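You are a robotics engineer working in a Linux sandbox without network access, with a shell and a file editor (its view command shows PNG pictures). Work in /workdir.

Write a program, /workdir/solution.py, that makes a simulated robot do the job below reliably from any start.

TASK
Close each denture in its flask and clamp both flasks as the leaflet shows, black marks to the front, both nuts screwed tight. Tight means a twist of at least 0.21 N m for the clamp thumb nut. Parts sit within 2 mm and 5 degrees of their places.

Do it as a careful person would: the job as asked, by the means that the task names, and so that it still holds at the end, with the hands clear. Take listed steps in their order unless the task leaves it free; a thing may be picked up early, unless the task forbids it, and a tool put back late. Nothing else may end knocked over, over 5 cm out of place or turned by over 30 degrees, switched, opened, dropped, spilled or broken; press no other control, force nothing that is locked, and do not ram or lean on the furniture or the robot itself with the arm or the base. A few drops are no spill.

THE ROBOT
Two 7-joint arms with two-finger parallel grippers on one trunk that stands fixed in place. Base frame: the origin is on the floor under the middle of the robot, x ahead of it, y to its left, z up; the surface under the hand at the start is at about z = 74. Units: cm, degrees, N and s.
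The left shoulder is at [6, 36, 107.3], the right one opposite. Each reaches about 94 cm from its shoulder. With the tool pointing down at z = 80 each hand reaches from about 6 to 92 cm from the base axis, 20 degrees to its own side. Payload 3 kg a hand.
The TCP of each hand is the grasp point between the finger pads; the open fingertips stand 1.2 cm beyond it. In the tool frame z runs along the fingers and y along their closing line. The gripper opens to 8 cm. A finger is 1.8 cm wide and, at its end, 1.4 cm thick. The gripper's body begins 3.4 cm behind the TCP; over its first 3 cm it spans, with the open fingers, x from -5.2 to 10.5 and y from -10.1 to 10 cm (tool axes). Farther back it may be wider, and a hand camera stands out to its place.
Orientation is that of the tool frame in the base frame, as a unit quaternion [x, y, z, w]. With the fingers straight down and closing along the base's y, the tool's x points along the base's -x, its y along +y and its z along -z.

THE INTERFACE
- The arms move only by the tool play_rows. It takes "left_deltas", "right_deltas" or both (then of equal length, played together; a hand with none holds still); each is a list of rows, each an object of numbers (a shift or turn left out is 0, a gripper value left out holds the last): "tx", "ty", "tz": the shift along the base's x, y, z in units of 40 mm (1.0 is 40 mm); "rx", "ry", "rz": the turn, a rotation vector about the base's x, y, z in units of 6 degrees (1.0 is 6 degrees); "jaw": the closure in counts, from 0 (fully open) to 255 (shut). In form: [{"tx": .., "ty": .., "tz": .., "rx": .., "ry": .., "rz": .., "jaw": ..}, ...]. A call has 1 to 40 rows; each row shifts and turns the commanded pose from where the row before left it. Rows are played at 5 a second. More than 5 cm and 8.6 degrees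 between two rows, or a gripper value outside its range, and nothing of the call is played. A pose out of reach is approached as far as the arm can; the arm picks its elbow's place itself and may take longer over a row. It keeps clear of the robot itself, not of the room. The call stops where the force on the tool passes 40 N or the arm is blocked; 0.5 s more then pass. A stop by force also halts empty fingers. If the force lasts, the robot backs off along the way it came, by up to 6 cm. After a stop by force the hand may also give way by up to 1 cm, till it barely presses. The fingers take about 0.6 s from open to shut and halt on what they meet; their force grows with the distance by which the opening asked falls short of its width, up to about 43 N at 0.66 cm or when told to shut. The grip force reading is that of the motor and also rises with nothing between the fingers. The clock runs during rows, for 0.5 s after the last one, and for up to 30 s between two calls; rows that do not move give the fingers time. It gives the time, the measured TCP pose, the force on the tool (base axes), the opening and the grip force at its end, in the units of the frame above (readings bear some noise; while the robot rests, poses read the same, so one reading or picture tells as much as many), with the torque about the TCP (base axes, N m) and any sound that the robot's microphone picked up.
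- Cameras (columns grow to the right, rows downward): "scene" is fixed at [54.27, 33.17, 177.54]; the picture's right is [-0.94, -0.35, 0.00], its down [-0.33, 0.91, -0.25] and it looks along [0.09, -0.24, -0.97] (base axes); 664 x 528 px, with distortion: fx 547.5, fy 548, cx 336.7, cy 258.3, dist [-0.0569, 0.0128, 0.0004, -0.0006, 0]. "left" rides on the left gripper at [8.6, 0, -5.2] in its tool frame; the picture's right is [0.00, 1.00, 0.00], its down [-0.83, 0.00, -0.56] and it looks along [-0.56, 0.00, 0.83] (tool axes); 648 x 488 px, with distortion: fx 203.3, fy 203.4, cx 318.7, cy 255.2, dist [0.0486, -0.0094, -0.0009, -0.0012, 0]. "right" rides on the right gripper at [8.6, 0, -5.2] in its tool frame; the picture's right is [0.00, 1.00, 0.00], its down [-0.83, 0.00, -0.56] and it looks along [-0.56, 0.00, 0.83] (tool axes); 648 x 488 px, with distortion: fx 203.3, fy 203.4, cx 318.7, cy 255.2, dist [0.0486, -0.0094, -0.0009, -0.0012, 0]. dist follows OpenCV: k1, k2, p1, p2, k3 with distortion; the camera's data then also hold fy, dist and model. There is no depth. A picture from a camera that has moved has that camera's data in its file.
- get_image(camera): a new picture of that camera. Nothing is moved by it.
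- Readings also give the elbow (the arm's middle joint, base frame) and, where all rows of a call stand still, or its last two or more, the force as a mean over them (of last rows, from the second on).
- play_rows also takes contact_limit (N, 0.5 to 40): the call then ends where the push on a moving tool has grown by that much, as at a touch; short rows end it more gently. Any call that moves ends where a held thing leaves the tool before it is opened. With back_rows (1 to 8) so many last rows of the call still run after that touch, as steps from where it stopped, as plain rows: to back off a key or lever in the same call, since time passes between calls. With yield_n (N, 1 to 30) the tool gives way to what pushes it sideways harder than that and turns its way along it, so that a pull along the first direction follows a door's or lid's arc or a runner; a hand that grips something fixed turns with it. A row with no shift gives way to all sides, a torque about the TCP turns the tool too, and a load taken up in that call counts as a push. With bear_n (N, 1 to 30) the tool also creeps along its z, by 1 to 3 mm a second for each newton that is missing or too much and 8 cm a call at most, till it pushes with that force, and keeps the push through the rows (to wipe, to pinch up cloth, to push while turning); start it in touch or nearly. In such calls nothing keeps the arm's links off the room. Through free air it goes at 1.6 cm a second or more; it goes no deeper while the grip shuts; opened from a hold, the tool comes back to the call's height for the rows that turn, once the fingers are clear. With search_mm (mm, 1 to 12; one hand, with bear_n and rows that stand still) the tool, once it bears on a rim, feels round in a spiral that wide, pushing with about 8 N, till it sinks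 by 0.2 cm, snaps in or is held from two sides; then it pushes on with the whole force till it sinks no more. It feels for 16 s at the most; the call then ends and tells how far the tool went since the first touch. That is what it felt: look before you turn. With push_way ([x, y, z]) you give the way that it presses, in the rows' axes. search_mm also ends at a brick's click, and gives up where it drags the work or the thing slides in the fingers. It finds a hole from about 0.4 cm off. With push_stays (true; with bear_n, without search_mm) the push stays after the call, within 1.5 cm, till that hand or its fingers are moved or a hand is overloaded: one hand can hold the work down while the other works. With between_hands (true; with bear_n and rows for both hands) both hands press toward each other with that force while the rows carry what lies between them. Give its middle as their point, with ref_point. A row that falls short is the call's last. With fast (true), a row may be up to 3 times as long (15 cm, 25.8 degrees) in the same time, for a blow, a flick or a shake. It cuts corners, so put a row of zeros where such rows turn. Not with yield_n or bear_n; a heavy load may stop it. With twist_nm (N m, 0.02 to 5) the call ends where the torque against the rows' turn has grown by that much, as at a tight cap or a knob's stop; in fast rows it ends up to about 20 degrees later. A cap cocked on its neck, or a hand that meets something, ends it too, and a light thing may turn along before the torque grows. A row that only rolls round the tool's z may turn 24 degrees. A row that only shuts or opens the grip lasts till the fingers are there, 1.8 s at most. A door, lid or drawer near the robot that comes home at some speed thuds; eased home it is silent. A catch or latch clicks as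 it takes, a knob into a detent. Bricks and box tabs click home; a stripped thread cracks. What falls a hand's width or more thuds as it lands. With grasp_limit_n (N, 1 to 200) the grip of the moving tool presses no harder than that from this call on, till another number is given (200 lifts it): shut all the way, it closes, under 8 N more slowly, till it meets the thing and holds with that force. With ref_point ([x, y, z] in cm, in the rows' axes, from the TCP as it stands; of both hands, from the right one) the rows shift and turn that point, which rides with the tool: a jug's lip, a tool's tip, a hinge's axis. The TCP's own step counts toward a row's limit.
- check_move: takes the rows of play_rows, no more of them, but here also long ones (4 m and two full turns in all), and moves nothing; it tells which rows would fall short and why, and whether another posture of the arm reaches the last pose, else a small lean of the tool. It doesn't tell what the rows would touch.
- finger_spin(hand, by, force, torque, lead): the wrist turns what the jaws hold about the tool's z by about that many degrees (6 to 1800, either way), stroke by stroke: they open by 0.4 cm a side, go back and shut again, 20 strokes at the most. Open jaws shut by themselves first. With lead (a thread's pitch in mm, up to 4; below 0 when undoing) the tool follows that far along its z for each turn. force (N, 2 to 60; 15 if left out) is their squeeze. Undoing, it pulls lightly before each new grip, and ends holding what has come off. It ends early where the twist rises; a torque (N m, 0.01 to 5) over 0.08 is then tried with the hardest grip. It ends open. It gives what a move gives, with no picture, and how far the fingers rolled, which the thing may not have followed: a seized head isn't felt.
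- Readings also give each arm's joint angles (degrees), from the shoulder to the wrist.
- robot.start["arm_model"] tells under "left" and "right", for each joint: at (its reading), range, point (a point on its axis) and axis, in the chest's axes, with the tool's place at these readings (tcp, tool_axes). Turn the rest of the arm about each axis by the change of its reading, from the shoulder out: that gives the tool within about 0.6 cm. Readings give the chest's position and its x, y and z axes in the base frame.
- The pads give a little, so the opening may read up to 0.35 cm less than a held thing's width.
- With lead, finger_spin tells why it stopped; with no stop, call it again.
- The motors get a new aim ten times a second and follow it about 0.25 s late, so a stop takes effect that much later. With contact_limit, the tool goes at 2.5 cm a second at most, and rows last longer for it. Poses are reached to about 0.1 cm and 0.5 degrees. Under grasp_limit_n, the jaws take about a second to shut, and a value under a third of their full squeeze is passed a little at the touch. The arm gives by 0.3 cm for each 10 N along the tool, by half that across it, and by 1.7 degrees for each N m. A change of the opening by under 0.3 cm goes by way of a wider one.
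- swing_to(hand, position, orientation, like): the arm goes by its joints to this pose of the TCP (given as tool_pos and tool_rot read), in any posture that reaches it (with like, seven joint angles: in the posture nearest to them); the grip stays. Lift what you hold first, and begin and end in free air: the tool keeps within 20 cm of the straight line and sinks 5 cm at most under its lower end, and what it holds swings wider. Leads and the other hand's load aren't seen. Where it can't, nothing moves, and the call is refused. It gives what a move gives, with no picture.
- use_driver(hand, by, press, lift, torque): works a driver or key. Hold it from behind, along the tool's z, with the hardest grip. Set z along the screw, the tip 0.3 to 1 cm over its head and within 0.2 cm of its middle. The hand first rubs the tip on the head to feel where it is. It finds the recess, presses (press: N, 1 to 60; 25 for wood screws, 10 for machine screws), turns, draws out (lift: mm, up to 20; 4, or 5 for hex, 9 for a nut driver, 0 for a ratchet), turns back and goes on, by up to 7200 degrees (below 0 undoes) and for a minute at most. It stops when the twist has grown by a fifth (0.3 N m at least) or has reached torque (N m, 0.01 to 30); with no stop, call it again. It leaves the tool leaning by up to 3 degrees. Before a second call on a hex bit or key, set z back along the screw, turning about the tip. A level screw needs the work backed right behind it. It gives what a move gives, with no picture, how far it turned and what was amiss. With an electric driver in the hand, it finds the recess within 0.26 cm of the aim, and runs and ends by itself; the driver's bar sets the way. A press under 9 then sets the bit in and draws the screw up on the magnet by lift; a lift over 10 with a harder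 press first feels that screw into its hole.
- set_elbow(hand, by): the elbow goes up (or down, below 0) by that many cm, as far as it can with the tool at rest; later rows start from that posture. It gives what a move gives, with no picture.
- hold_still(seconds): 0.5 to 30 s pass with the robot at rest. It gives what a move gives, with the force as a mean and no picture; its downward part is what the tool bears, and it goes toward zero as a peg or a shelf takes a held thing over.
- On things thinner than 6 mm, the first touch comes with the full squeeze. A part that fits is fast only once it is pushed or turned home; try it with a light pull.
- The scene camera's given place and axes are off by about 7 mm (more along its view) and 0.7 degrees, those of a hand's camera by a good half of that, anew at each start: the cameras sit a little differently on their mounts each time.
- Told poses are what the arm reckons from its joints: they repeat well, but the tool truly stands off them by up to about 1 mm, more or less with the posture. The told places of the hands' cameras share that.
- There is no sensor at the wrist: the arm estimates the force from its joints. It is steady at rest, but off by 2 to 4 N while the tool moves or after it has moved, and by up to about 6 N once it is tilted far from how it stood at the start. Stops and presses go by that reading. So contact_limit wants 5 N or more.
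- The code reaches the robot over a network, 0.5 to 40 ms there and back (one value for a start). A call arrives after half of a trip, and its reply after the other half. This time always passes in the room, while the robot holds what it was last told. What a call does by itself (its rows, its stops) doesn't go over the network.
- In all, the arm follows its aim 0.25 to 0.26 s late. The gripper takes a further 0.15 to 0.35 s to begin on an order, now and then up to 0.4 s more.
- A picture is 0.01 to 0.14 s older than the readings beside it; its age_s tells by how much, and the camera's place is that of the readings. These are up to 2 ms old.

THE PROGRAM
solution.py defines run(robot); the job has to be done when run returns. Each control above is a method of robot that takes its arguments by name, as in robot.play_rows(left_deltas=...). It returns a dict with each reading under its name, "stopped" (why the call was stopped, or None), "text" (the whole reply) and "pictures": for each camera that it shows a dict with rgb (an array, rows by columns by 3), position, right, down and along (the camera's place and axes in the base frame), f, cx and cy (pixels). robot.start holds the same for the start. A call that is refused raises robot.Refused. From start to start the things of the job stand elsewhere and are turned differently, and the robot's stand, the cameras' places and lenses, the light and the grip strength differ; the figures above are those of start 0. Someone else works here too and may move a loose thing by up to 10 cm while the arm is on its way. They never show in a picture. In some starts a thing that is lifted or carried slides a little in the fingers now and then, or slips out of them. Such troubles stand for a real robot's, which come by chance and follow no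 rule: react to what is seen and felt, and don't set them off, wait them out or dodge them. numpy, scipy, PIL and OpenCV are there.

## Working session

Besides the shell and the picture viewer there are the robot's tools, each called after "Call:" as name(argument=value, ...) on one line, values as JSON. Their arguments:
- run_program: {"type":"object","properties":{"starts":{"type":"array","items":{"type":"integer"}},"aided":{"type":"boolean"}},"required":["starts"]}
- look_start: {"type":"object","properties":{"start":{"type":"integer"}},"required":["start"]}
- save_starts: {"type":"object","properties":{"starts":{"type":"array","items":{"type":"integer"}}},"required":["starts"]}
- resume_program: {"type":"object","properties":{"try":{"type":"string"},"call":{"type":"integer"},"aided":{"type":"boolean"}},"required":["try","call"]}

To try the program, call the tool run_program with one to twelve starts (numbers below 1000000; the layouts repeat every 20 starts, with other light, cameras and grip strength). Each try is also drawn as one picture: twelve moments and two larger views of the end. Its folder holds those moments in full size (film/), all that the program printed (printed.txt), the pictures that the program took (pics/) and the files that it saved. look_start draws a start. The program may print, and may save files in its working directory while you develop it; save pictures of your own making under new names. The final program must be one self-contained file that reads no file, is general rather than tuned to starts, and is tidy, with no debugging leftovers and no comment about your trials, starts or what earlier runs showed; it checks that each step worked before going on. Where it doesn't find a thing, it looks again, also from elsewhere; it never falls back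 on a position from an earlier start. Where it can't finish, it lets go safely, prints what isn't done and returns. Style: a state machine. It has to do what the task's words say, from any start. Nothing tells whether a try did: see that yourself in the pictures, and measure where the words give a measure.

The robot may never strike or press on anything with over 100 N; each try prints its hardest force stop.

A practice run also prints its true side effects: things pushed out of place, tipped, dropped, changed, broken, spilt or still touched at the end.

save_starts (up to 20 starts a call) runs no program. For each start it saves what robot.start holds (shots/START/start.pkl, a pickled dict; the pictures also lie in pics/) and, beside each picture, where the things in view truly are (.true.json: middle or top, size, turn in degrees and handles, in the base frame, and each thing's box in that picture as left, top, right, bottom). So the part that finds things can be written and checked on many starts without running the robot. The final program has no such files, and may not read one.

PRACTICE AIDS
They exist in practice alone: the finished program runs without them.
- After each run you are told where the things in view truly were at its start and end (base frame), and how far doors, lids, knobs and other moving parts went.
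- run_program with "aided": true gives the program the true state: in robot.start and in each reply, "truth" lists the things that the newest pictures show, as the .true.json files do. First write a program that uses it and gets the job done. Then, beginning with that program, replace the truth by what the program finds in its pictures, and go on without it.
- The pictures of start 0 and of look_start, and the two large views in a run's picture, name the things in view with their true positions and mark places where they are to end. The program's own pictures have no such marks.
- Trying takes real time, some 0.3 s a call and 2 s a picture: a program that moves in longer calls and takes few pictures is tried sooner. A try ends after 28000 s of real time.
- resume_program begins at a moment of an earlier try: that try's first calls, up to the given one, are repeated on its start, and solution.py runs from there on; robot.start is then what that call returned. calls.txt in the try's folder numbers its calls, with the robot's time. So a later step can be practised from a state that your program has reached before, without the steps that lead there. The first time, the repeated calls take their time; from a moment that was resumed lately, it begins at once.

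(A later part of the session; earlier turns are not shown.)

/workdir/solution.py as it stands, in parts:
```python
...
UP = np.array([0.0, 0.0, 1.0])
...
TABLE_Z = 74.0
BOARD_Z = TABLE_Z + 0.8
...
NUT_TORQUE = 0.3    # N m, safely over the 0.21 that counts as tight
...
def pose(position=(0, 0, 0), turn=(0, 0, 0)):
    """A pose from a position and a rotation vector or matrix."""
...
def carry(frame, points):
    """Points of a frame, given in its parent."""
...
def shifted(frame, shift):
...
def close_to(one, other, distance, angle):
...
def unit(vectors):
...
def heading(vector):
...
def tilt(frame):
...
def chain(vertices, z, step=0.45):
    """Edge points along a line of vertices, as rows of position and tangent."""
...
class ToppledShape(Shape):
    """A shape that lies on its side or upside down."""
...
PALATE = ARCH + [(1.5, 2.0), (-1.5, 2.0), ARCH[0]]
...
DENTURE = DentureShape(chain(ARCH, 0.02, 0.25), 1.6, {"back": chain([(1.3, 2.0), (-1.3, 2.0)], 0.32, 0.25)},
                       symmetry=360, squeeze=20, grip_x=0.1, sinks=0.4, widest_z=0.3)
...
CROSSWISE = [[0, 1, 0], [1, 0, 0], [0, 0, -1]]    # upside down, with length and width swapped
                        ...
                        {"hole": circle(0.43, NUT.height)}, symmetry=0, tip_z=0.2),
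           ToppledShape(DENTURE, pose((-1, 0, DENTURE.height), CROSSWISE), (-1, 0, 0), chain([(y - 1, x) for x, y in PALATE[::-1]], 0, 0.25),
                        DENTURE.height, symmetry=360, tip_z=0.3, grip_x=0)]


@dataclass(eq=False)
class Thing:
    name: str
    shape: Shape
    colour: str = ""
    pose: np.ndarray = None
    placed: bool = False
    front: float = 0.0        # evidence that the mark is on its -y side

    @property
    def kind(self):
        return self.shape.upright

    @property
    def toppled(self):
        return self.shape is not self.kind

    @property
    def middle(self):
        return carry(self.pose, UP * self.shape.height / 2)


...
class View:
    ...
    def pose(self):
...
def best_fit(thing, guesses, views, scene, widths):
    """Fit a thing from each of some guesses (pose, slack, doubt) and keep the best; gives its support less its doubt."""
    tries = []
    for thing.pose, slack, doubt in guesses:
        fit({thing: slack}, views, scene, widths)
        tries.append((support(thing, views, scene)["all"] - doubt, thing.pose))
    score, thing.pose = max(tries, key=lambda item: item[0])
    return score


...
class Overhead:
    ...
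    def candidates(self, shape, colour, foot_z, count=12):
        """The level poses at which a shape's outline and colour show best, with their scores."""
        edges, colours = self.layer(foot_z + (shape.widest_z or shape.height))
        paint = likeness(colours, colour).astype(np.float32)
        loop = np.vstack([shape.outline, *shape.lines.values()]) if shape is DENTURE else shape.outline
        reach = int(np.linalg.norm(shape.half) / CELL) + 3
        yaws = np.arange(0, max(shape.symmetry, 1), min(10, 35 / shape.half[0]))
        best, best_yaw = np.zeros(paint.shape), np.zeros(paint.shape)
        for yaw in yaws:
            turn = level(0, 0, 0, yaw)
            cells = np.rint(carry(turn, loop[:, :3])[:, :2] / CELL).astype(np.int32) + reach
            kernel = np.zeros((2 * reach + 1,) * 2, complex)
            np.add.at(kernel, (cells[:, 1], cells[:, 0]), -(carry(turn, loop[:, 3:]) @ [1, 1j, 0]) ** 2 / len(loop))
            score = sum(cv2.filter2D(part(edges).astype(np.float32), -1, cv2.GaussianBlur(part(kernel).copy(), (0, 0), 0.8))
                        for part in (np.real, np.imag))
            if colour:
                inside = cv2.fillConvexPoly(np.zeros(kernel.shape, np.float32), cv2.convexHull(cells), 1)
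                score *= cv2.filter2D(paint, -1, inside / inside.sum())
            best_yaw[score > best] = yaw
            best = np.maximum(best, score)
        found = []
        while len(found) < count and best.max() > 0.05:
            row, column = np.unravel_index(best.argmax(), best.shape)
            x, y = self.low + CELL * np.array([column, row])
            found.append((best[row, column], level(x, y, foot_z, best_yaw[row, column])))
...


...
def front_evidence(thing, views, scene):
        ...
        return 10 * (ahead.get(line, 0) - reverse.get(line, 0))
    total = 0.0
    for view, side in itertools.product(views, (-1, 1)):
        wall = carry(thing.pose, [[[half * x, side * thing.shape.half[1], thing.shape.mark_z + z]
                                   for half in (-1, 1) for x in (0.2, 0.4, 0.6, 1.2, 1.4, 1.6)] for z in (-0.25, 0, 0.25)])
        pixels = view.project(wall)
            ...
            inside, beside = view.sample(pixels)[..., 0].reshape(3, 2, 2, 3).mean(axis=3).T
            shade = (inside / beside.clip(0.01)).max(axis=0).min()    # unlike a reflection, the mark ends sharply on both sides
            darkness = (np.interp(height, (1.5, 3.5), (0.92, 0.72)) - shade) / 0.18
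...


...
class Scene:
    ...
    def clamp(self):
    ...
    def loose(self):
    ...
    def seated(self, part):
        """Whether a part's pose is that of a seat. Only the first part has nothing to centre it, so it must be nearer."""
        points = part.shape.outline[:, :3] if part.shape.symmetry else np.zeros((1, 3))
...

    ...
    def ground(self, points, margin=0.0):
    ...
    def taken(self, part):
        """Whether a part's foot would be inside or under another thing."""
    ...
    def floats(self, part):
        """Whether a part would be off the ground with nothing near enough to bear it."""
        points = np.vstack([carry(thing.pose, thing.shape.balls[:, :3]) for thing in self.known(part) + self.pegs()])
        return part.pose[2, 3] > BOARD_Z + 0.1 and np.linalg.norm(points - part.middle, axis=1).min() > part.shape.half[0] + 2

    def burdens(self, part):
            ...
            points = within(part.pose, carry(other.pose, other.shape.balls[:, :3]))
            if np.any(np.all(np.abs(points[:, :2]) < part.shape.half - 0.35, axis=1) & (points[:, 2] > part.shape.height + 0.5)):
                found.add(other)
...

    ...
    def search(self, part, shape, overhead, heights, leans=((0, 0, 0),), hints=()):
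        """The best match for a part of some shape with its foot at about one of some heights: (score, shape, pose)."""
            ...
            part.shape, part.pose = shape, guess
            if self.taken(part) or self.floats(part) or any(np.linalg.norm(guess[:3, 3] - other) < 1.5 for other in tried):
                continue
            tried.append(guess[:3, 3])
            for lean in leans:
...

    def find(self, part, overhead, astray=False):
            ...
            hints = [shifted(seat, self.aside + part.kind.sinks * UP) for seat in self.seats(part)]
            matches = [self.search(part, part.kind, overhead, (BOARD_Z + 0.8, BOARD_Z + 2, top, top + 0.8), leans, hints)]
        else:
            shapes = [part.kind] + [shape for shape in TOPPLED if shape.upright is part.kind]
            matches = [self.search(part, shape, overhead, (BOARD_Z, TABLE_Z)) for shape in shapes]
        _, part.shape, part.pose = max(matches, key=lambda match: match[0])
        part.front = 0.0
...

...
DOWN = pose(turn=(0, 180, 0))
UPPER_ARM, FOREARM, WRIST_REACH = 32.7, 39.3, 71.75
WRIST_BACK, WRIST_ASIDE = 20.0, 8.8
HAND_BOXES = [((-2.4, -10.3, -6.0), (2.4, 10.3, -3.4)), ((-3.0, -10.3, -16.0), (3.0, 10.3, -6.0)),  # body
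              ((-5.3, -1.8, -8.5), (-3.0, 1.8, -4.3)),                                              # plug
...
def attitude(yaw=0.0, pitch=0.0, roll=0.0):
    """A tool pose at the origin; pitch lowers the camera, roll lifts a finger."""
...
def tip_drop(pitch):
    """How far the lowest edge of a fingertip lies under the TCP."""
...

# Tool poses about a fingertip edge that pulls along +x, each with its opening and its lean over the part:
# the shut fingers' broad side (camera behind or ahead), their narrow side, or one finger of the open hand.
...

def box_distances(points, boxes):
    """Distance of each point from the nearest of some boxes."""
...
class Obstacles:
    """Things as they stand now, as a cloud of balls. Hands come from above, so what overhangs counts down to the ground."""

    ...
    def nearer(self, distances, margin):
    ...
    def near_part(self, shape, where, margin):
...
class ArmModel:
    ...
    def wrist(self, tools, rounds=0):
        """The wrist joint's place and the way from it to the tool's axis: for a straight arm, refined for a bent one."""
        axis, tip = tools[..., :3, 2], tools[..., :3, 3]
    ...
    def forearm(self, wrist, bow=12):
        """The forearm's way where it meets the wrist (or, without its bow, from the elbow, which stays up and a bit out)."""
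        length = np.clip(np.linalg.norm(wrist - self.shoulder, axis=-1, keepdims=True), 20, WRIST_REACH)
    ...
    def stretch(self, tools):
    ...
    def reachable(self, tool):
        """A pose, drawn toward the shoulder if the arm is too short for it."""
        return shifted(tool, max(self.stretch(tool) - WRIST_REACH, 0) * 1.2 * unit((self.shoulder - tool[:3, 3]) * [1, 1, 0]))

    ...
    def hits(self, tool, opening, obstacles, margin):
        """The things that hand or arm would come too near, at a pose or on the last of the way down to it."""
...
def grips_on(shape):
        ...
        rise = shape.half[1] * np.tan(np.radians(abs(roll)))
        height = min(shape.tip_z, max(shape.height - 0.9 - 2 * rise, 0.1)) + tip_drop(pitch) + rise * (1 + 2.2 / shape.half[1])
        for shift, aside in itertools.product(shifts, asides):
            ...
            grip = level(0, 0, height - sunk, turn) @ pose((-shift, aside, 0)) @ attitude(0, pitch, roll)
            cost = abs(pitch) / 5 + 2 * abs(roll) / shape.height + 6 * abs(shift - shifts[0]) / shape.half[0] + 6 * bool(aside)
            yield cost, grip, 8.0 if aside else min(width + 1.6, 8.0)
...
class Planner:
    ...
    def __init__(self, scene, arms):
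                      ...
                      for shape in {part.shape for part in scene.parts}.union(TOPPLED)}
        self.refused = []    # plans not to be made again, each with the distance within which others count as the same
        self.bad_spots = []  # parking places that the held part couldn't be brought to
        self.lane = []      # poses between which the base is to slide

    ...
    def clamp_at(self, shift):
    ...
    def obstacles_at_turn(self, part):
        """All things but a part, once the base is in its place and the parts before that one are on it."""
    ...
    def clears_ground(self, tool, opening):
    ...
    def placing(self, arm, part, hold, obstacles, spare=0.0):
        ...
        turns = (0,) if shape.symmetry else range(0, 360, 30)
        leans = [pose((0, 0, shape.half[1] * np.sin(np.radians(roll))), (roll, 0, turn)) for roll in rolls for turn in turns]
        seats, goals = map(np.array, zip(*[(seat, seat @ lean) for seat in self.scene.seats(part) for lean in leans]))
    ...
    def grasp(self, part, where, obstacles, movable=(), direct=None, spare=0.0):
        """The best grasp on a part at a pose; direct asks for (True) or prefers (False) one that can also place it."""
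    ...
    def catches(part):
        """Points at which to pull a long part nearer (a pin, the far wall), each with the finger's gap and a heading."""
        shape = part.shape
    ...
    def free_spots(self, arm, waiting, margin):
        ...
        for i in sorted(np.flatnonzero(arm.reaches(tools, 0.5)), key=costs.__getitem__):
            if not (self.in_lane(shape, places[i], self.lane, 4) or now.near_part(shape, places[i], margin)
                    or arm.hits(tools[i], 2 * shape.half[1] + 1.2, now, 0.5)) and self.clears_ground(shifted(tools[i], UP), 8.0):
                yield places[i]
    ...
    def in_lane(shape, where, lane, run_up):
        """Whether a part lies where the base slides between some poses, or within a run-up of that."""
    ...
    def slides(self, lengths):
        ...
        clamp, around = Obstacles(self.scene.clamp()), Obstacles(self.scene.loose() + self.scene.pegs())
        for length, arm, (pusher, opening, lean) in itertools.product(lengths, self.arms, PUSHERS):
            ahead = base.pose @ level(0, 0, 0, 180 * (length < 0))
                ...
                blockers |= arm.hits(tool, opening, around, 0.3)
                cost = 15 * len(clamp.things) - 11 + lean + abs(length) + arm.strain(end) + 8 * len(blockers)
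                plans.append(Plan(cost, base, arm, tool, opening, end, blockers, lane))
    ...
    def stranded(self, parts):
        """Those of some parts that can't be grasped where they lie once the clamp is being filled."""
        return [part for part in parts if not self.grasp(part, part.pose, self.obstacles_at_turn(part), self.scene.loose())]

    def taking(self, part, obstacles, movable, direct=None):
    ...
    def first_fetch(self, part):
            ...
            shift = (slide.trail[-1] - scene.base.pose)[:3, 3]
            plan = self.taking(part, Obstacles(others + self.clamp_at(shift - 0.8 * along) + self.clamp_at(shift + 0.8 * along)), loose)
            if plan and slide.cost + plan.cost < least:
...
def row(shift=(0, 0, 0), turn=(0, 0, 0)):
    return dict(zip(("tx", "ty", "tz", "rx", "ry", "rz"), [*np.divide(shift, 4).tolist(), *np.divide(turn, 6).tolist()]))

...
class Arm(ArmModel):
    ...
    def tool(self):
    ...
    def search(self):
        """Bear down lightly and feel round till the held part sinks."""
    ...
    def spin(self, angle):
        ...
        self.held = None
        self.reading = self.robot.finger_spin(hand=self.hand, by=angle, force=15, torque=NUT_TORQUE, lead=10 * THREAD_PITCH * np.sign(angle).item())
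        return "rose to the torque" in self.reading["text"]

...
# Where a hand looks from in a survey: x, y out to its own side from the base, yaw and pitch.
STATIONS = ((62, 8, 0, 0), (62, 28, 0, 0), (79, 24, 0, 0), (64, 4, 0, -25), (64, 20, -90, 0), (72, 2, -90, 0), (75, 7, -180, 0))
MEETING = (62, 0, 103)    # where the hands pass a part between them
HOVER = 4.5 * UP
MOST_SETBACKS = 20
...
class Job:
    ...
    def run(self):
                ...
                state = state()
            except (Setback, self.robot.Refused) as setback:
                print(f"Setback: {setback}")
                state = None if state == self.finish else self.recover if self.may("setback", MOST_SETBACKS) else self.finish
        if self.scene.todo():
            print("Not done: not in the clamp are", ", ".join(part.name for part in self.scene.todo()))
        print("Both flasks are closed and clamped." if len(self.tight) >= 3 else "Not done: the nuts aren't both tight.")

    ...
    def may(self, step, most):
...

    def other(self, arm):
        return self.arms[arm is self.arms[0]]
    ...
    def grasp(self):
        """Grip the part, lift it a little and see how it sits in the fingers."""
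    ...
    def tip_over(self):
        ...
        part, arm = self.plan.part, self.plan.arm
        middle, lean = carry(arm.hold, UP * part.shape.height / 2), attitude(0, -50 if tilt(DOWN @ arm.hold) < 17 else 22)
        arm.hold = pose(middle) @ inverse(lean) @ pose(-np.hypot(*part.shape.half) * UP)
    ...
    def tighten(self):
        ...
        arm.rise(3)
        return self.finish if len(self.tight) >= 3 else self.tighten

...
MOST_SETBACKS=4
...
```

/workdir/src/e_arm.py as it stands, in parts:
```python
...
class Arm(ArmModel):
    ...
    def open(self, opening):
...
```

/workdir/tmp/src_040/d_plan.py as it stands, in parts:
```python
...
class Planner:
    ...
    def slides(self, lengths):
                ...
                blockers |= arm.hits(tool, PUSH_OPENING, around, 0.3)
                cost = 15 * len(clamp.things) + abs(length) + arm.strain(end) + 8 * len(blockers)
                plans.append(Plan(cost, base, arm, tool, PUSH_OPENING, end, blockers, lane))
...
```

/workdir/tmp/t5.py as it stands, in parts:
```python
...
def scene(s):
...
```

View /workdir/tmp/a.png

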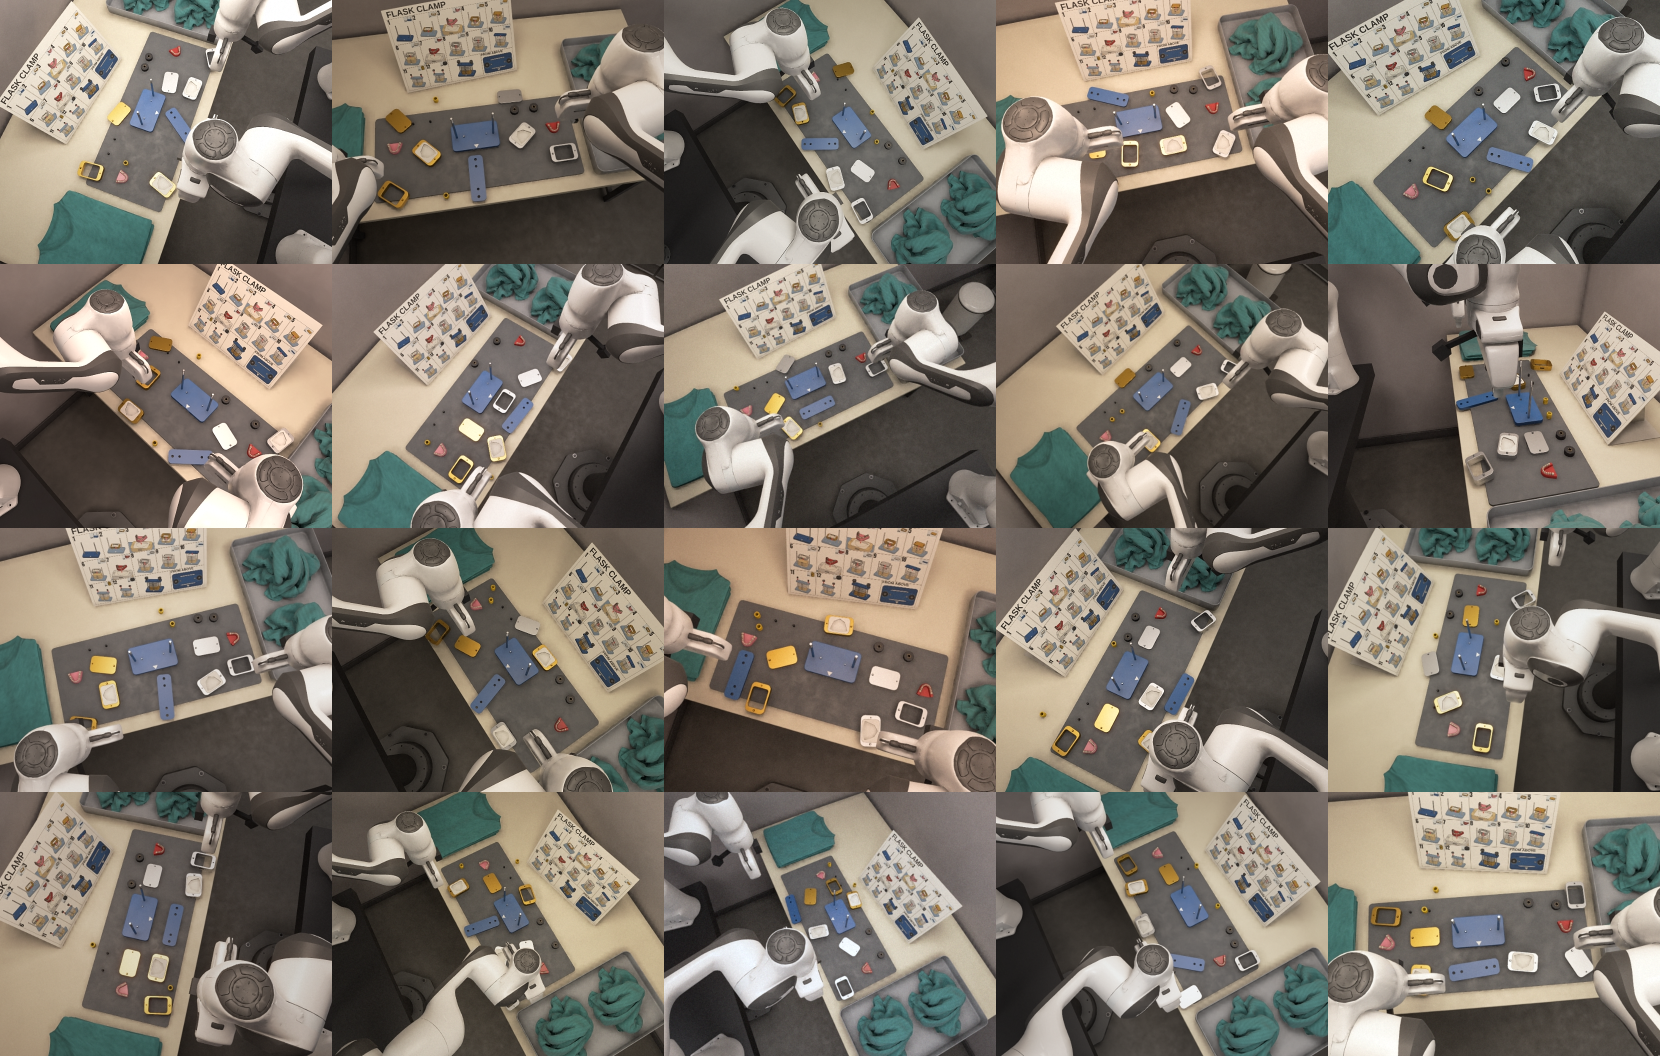

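```bash
cd /workdir && cat > tmp/a.py <<'E'
import cv2, json, numpy as np
def load(i): return cv2.imread(f'/workdir/shots/{i}/pics/000_scene.png')
def cam(i): return json.load(open(f'/workdir/shots/{i}/pics/000_scene.json'))
def proj(c,P):
    R=np.array([c['right'],c['down'],c['along']]); q=(P-np.array(c['position']))@R.T
    K=np.array([[c['f'],0,c['cx']],[0,c['fy'],c['cy']],[0,0,1]])
    return cv2.projectPoints(q.reshape(-1,3),np.zeros(3),np.zeros(3),K,np.array(c['dist']))[0].reshape(P.shape[:-1]+(2,))
u,v=np.meshgrid(np.linspace(38,-38,760),np.linspace(38,-6,440))
P=np.stack([97+v*np.cos(.6),u,74+v*np.sin(.6)],-1)
rect=[cv2.remap(load(i),proj(cam(i),P).astype(np.float32),None,cv2.INTER_CUBIC) for i in range(20)]
s=cv2.SIFT_create(contrastThreshold=.02); F=[s.detectAndCompute(r,None) for r in rect]
ims=[]
for i in range(20):
    m=[a for a,b in cv2.BFMatcher().knnMatch(F[i][1],F[5][1],k=2) if a.distance<.8*b.distance]
    Hm,inl=cv2.findHomography(np.array([F[i][0][a.queryIdx].pt for a in m]),np.array([F[5][0][a.trainIdx].pt for a in m]),cv2.RANSAC,3)
    print(i,inl.sum(),end='; ')
    if i==11: pts=np.array([F[5][0][a.trainIdx].pt for a in m])[inl.ravel()>0]
    ims.append(cv2.warpPerspective(rect[i],Hm,(760,440)))
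x0,y0=(pts.min(0)-20).clip(0).astype(int); x1,y1=(pts.max(0)+20).astype(int)
out=[]
for im in ims:
    im=im[y0:y1,x0:x1].astype(float); w=np.percentile(im.reshape(-1,3),80,axis=0); out.append((im/w*225).clip(0,255).astype(np.uint8))
cv2.imwrite('tmp/a.png',np.vstack([np.hstack(out[i:i+4]) for i in range(0,20,4)])); print(out[0].shape)
E
python3 tmp/a.py
```

```text
0 441; 1 460; 2 484; 3 338; 4 472; 5 2800; 6 267; 7 255; 8 187; 9 183; 10 331; 11 503; 12 321; 13 427; 14 243; 15 377; 16 337; 17 175; 18 311; 19 334; (323, 477, 3)
```

View /workdir/tmp/a.png

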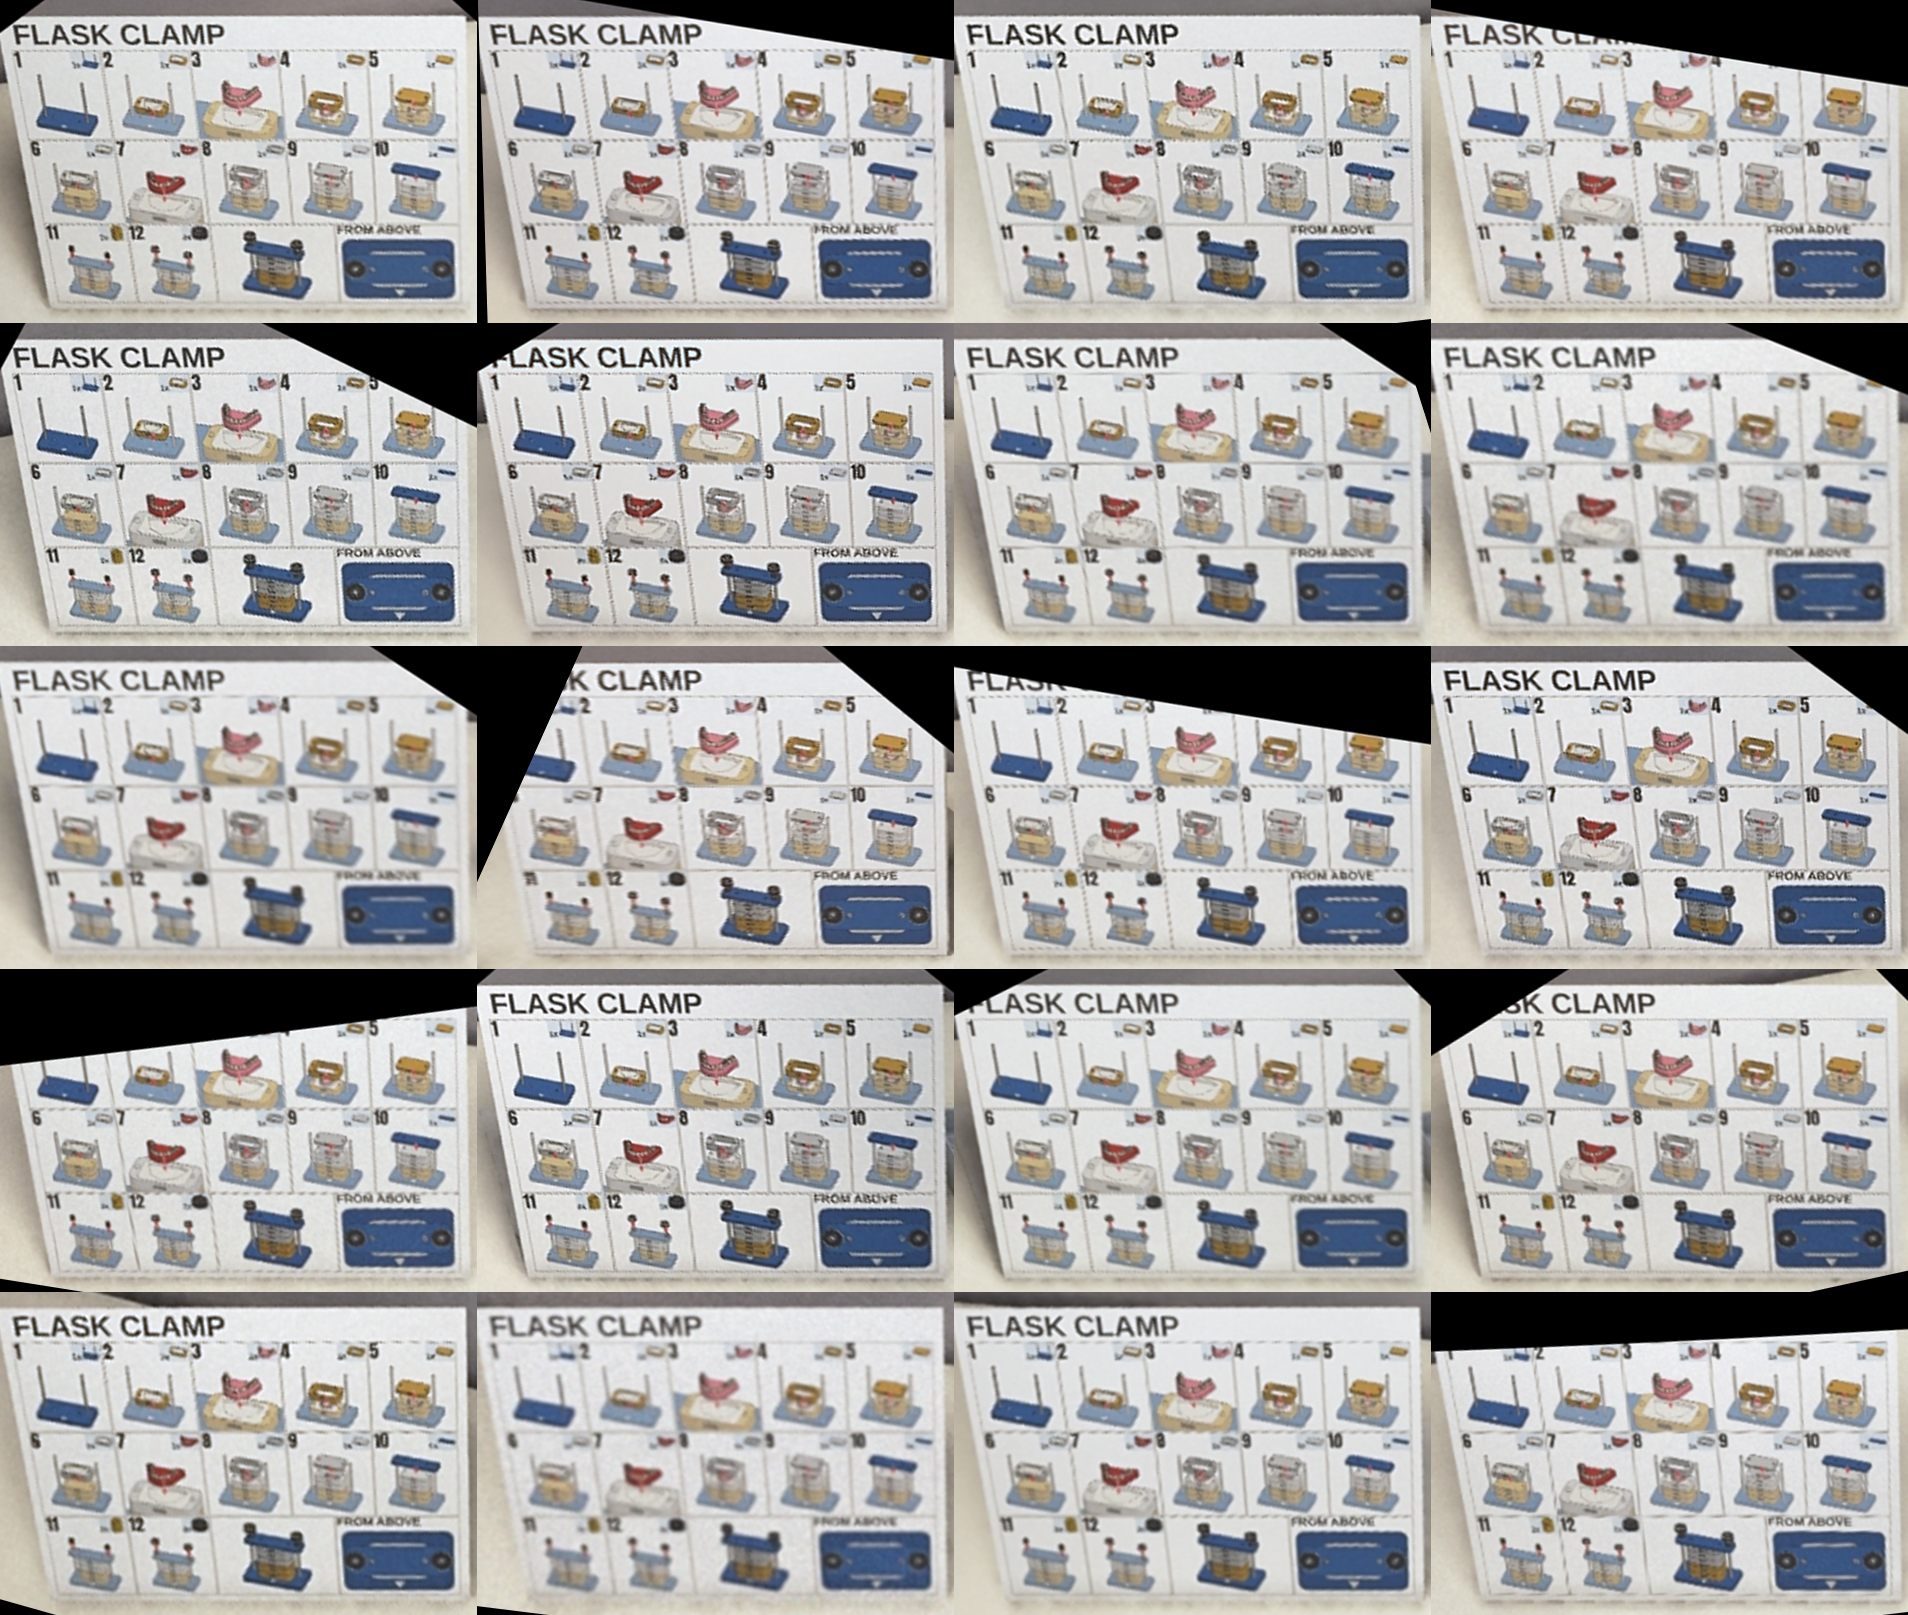

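```bash
cd /workdir && cp -r src tmp/src_045 && cat > tmp/a.py <<'E'
from tmp.ed import ed
ed('a',
'''           ToppledShape(DENTURE, pose((-1, 0, DENTURE.height), CROSSWISE), (-1, 0, 0), chain([(y - 1, x) for x, y in PALATE[::-1]], 0, 0.25),
                        DENTURE.height, symmetry=360, tip_z=0.3, grip_x=0)]''',
'''           ToppledShape(DENTURE, pose((-1, 0, DENTURE.height), CROSSWISE), (-1, 0, 0),
                        chain([(y - 1, x) for x, y in PALATE[::-1]], 0, 0.25), DENTURE.height,
                        symmetry=360, tip_z=0.3, grip_x=0)]''',
'''class Thing:
''','''class Thing:
    """Something on the table, with its pose as last seen."""
''')
ed('b',
'''"""Fit a thing from each of some guesses (pose, slack, doubt) and keep the best; gives its support less its doubt."""''',
'''"""Fit a thing from each guess (pose, slack, doubt) and keep the best; gives its support less its doubt."""''',
'''            score = sum(cv2.filter2D(part(edges).astype(np.float32), -1, cv2.GaussianBlur(part(kernel).copy(), (0, 0), 0.8))
                        for part in (np.real, np.imag))''',
'''            score = sum(cv2.filter2D(part(edges).astype(np.float32), -1,
                                     cv2.GaussianBlur(part(kernel).copy(), (0, 0), 0.8)) for part in (np.real, np.imag))''')
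ed('c',
'''    total = 0.0
    for view, side in itertools.product(views, (-1, 1)):
        wall = carry(thing.pose, [[[half * x, side * thing.shape.half[1], thing.shape.mark_z + z]
                                   for half in (-1, 1) for x in (0.2, 0.4, 0.6, 1.2, 1.4, 1.6)] for z in (-0.25, 0, 0.25)])''',
'''    total, xs = 0.0, np.outer((-1, 1), (0.2, 0.4, 0.6, 1.2, 1.4, 1.6)).ravel()
    for view, side in itertools.product(views, (-1, 1)):
        wall = carry(thing.pose, [[[x, side * thing.shape.half[1], thing.shape.mark_z + z] for x in xs]
                                  for z in (-0.25, 0, 0.25)])''',
'''# unlike a reflection, the mark ends sharply on both sides''','''# unlike a reflection, the mark has two sharp ends''',
'''"""Whether a part's pose is that of a seat. Only the first part has nothing to centre it, so it must be nearer."""''',
'''"""Whether a part's pose is that of a seat. The first part has nothing to centre it, so it must be nearer."""''',
'''        return part.pose[2, 3] > BOARD_Z + 0.1 and np.linalg.norm(points - part.middle, axis=1).min() > part.shape.half[0] + 2''',
'''        gap = np.linalg.norm(points - part.middle, axis=1).min() - part.shape.half[0]
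        return part.pose[2, 3] > BOARD_Z + 0.1 and gap > 2''',
'''            if np.any(np.all(np.abs(points[:, :2]) < part.shape.half - 0.35, axis=1) & (points[:, 2] > part.shape.height + 0.5)):''',
'''            inside = np.all(np.abs(points[:, :2]) < part.shape.half - 0.35, axis=1)
            if np.any(points[inside, 2] > part.shape.height + 0.5):''',
'''            if self.taken(part) or self.floats(part) or any(np.linalg.norm(guess[:3, 3] - other) < 1.5 for other in tried):
                continue
            tried.append(guess[:3, 3])''',
'''            if self.taken(part) or self.floats(part) or any(close_to(guess, other, 1.5, 360) for other in tried):
                continue
            tried.append(guess)''',
'''            matches = [self.search(part, part.kind, overhead, (BOARD_Z + 0.8, BOARD_Z + 2, top, top + 0.8), leans, hints)]''',
'''            heights = (BOARD_Z + 0.8, BOARD_Z + 2, top, top + 0.8)
            finds = [self.search(part, part.kind, overhead, heights, leans, hints)]''',
'''            matches = [self.search(part, shape, overhead, (BOARD_Z, TABLE_Z)) for shape in shapes]
        _, part.shape, part.pose = max(matches, key=lambda match: match[0])''',
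'''            finds = [self.search(part, shape, overhead, (BOARD_Z, TABLE_Z)) for shape in shapes]
        _, part.shape, part.pose = max(finds, key=lambda found: found[0])''')
ed('d',
('''# Tool poses about a fingertip edge''','''def box_distances'''),
'''# Tool poses about a fingertip edge that pulls along +x, each with its opening and its lean over the part.
HOOKS = [
    # the broad side of the shut fingers, with the camera behind or ahead
    *((attitude(0, -lean) @ pose((0.9, 0, -1.2)), 0.0, lean) for lean in (0, 15, 25, 32, 38, 44, 50)),
    *((attitude(180, lean) @ pose((-0.9, 0, -1.2)), 0.0, lean) for lean in (0, 15)),
    # their narrow side
    *((pose((0, aside * side, tip_drop(pitch))) @ attitude(90 * side, pitch) @ pose((0, 1.4 * side, 0)), 0.0, 0)
      for pitch, aside in ((0, 0), (17, 0), (-30, 0), (-45, 0), (23, -0.7)) for side in (1, -1)),
    # one finger of the open hand
    *((attitude(90 * side, 0, lean * side) @ pose((0, -4 * side, -1.2)), 8.0, lean)
      for lean in (0, 4, 8, 12) for side in (1, -1)),
    *((attitude(0, -41) @ pose((0.9, 2.7 * side, -1.2)), 4.0, 41) for side in (1, -1))]
# Tool poses and openings for one finger that pushes the base's end, with the hand leaning back from the post.
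PUSHERS = [(attitude(0, 11) @ pose((0.9, 2.7 * side, -1.2)), 4.0) for side in (1, -1)]


def hand_boxes(opening):
    finger = np.add(FINGER_BOXES, (0, opening / 2, 0))
    return np.concatenate([finger, finger * [1, -1, 1], HAND_BOXES])


''',
'''HAND_BOXES = [((-2.4''','''FINGER_BOXES = [((-0.9, 0.0, -1.0), (0.9, 1.4, 1.2)), ((-1.1, 0.2, -3.4), (1.1, 2.7, -1.0))]
HAND_BOXES = [((-2.4''',
'''"""Things as they stand now, as a cloud of balls. Hands come from above, so what overhangs counts down to the ground."""''',
'''"""Things as a cloud of balls. Hands come from above, so what overhangs counts down to the ground."""''',
'''"""The wrist joint's place and the way from it to the tool's axis: for a straight arm, refined for a bent one."""''',
'''"""The wrist's place and the way from it to the tool's axis: for a straight arm, refined for a bent one."""''',
'''"""The forearm's way where it meets the wrist (or, without its bow, from the elbow, which stays up and a bit out)."""''',
'''"""The forearm's way at the wrist (or, without its bow, from the elbow, which stays up and a bit out)."""''',
'''        return shifted(tool, max(self.stretch(tool) - WRIST_REACH, 0) * 1.2 * unit((self.shoulder - tool[:3, 3]) * [1, 1, 0]))''',
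'''        inward = unit((self.shoulder - tool[:3, 3]) * [1, 1, 0])
        return shifted(tool, 1.2 * max(self.stretch(tool) - WRIST_REACH, 0) * inward)''',
'''        height = min(shape.tip_z, max(shape.height - 0.9 - 2 * rise, 0.1)) + tip_drop(pitch) + rise * (1 + 2.2 / shape.half[1])''',
'''        tip_z = min(shape.tip_z, max(shape.height - 0.9 - 2 * rise, 0.1))
        height = tip_z + tip_drop(pitch) + rise * (1 + 2.2 / shape.half[1])''',
'''            cost = abs(pitch) / 5 + 2 * abs(roll) / shape.height + 6 * abs(shift - shifts[0]) / shape.half[0] + 6 * bool(aside)''',
'''            off_centre = abs(shift - shifts[0]) / shape.half[0] + bool(aside)
            cost = abs(pitch) / 5 + 2 * abs(roll) / shape.height + 6 * off_centre''',
'''        self.refused = []    # plans not to be made again, each with the distance within which others count as the same
        self.bad_spots = []  # parking places that the held part couldn't be brought to
        self.lane = []      # poses''','''        self.refused = []    # plans not to be made again, each with the distance within which others count as the same
        self.bad_spots = []  # parking places that the held part couldn't be brought to
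        self.lane = []       # poses''',
'''        leans = [pose((0, 0, shape.half[1] * np.sin(np.radians(roll))), (roll, 0, turn)) for roll in rolls for turn in turns]''',
'''        leans = [pose(shape.half[1] * np.sin(np.radians(roll)) * UP, (roll, 0, turn))
                 for roll in rolls for turn in turns]''',
'''"""Points at which to pull a long part nearer (a pin, the far wall), each with the finger's gap and a heading."""''',
'''"""Points by which to pull a long part (a pin, the far wall), each with the finger's gap and a heading."""''',
'''            if not (self.in_lane(shape, places[i], self.lane, 4) or now.near_part(shape, places[i], margin)
                    or arm.hits(tools[i], 2 * shape.half[1] + 1.2, now, 0.5)) and self.clears_ground(shifted(tools[i], UP), 8.0):''',
'''            blocked = (self.in_lane(shape, places[i], self.lane, 4) or now.near_part(shape, places[i], margin)
                       or arm.hits(tools[i], 2 * shape.half[1] + 1.2, now, 0.5))
            if not blocked and self.clears_ground(shifted(tools[i], UP), 8.0):''',
'''(pusher, opening, lean) in itertools.product(lengths''','''(pusher, opening) in itertools.product(lengths''',
'''15 * len(clamp.things) - 11 + lean + abs''','''15 * len(clamp.things) + abs''',
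'''        return [part for part in parts if not self.grasp(part, part.pose, self.obstacles_at_turn(part), self.scene.loose())]''',
'''        loose = self.scene.loose()
        return [part for part in parts if not self.grasp(part, part.pose, self.obstacles_at_turn(part), loose)]''',
'''            plan = self.taking(part, Obstacles(others + self.clamp_at(shift - 0.8 * along) + self.clamp_at(shift + 0.8 * along)), loose)''',
'''            slid = self.clamp_at(shift - 0.8 * along) + self.clamp_at(shift + 0.8 * along)
            plan = self.taking(part, Obstacles(others + slid), loose)''')
ed('e',
'''    return dict(zip(("tx", "ty", "tz", "rx", "ry", "rz"), [*np.divide(shift, 4).tolist(), *np.divide(turn, 6).tolist()]))''',
'''    return dict(zip(("tx", "ty", "tz", "rx", "ry", "rz"), np.r_[np.divide(shift, 4), np.divide(turn, 6)].tolist()))''',
'''torque=NUT_TORQUE, lead=''','''torque=NUT_TORQUE,
                                              lead=''')
ed('f',
'''(64, 20, -90, 0), (72, 2, -90, 0), (75, 7, -180, 0))''','''
            (64, 20, -90, 0), (72, 2, -90, 0), (75, 7, -180, 0))''',
'''(64, 4, 0, -25), \n''','''(64, 4, 0, -25),\n''',
'''            except (Setback, self.robot.Refused) as setback:
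                print(f"Setback: {setback}")
                state = None if state == self.finish else self.recover if self.may("setback", MOST_SETBACKS) else self.finish
''','''            except Exception as setback:    # whatever went wrong, the hands must still let go safely
                print(f"{type(setback).__name__}: {setback}")
                if state == self.finish:
                    break
                state = self.recover if self.may("setback", MOST_SETBACKS) else self.finish
''',
'''        print("Both flasks are closed and clamped." if len(self.tight) >= 3 else "Not done: the nuts aren't both tight.")''',
'''        print("Both flasks are closed and clamped." if self.clamped() else "Not done: the nuts aren't both tight.")''',
'''    def other(self, arm):''','''    def clamped(self):
        """Whether both nuts got tight, and the first stayed so."""
        return len(self.tight) >= 3

    def other(self, arm):''',
'''self.finish if len(self.tight) >= 3 else self.tighten''','''self.finish if self.clamped() else self.tighten''',
'''        middle, lean = carry(arm.hold, UP * part.shape.height / 2), attitude(0, -50 if tilt(DOWN @ arm.hold) < 17 else 22)''',
'''        middle = carry(arm.hold, UP * part.shape.height / 2)
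        lean = attitude(0, -50 if tilt(DOWN @ arm.hold) < 17 else 22)''')
E
./py tmp/a.py && awk 'length>120{print FILENAME": "FNR": "length}' src/[a-f]_*.py; ./build final; python3 -m pyflakes solution.py 2>&1 | head; cat tmp/t7b.out
```

```text
src/f_job.py: 96: 122
1956 solution.py
python3.13: No module named pyflakes
20 t52 PULL75 ..ring22 .cover32 .........nut21 .
21 t38 nut4 PULL72 .......cover38 ..spring36 .spring23 ..nut22 .
22 t86 SLIDE+15 spring8 denture10 SLIDE-15 ...cover25 ..........
23 t327 cover0 SLIDE-12 bar24 denture0 SLIDE-9 spring9 SLIDE+21 bottom20 ...........nut23 .nut21 .
24 t97 cover0 SLIDE-12 cover9 SLIDE+12 ......ring20 .....nut27 .nut22 .
25 t38 ...cover20 .bottom26 ......spring35 .nut42 .nut22 .
26 t52 ring10 ....bottom20 .......nut36 .nut21 .
27 t96 bottom4 SLIDE-9 cover21 SLIDE+9 ...cover20 .....bar33 .spring23 ...nut21 .
28 t118 cover0 SLIDE-9 PULL63 cover4 nut31 SLIDE+9 ......ring23 ....spring20 ...
```

```bash
cd /workdir && cat > tmp/a.py <<'E'
from tmp.ed import ed
ed('f','''"""Look over the board with both hands and find all that is loose; look from elsewhere if something is missing."""''',
'''"""Look over the board with both hands and find all that is loose; look from elsewhere if any is missing."""''')
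E
./py tmp/a.py && ./build && python3 -c "
import solution as s, importlib.util as u
import numpy as np
print(len(s.HOOKS), len(s.PUSHERS), s.hand_boxes(4).shape)
g={}
import glob
for f in sorted(glob.glob('tmp/src_045/[a-d]_*.py')): exec(open(f).read(),s.__dict__.setdefault('_g',{'__name__':'solution'}))
o=s._g
print(all(np.allclose(a[0],b[0]) and a[1:]==b[1:] for a,b in zip(o['HOOKS'],s.HOOKS)), len(o['HOOKS']), np.allclose(o['hand_boxes'](3.3),s.hand_boxes(3.3)), [np.allclose(a[0],b[0]) for a,b in zip(o['PUSHERS'],s.PUSHERS)])
"; rm -rf __pycache__
```

```text
2044 solution.py
29 2 (9, 2, 3)
True 29 True [True, True]
```

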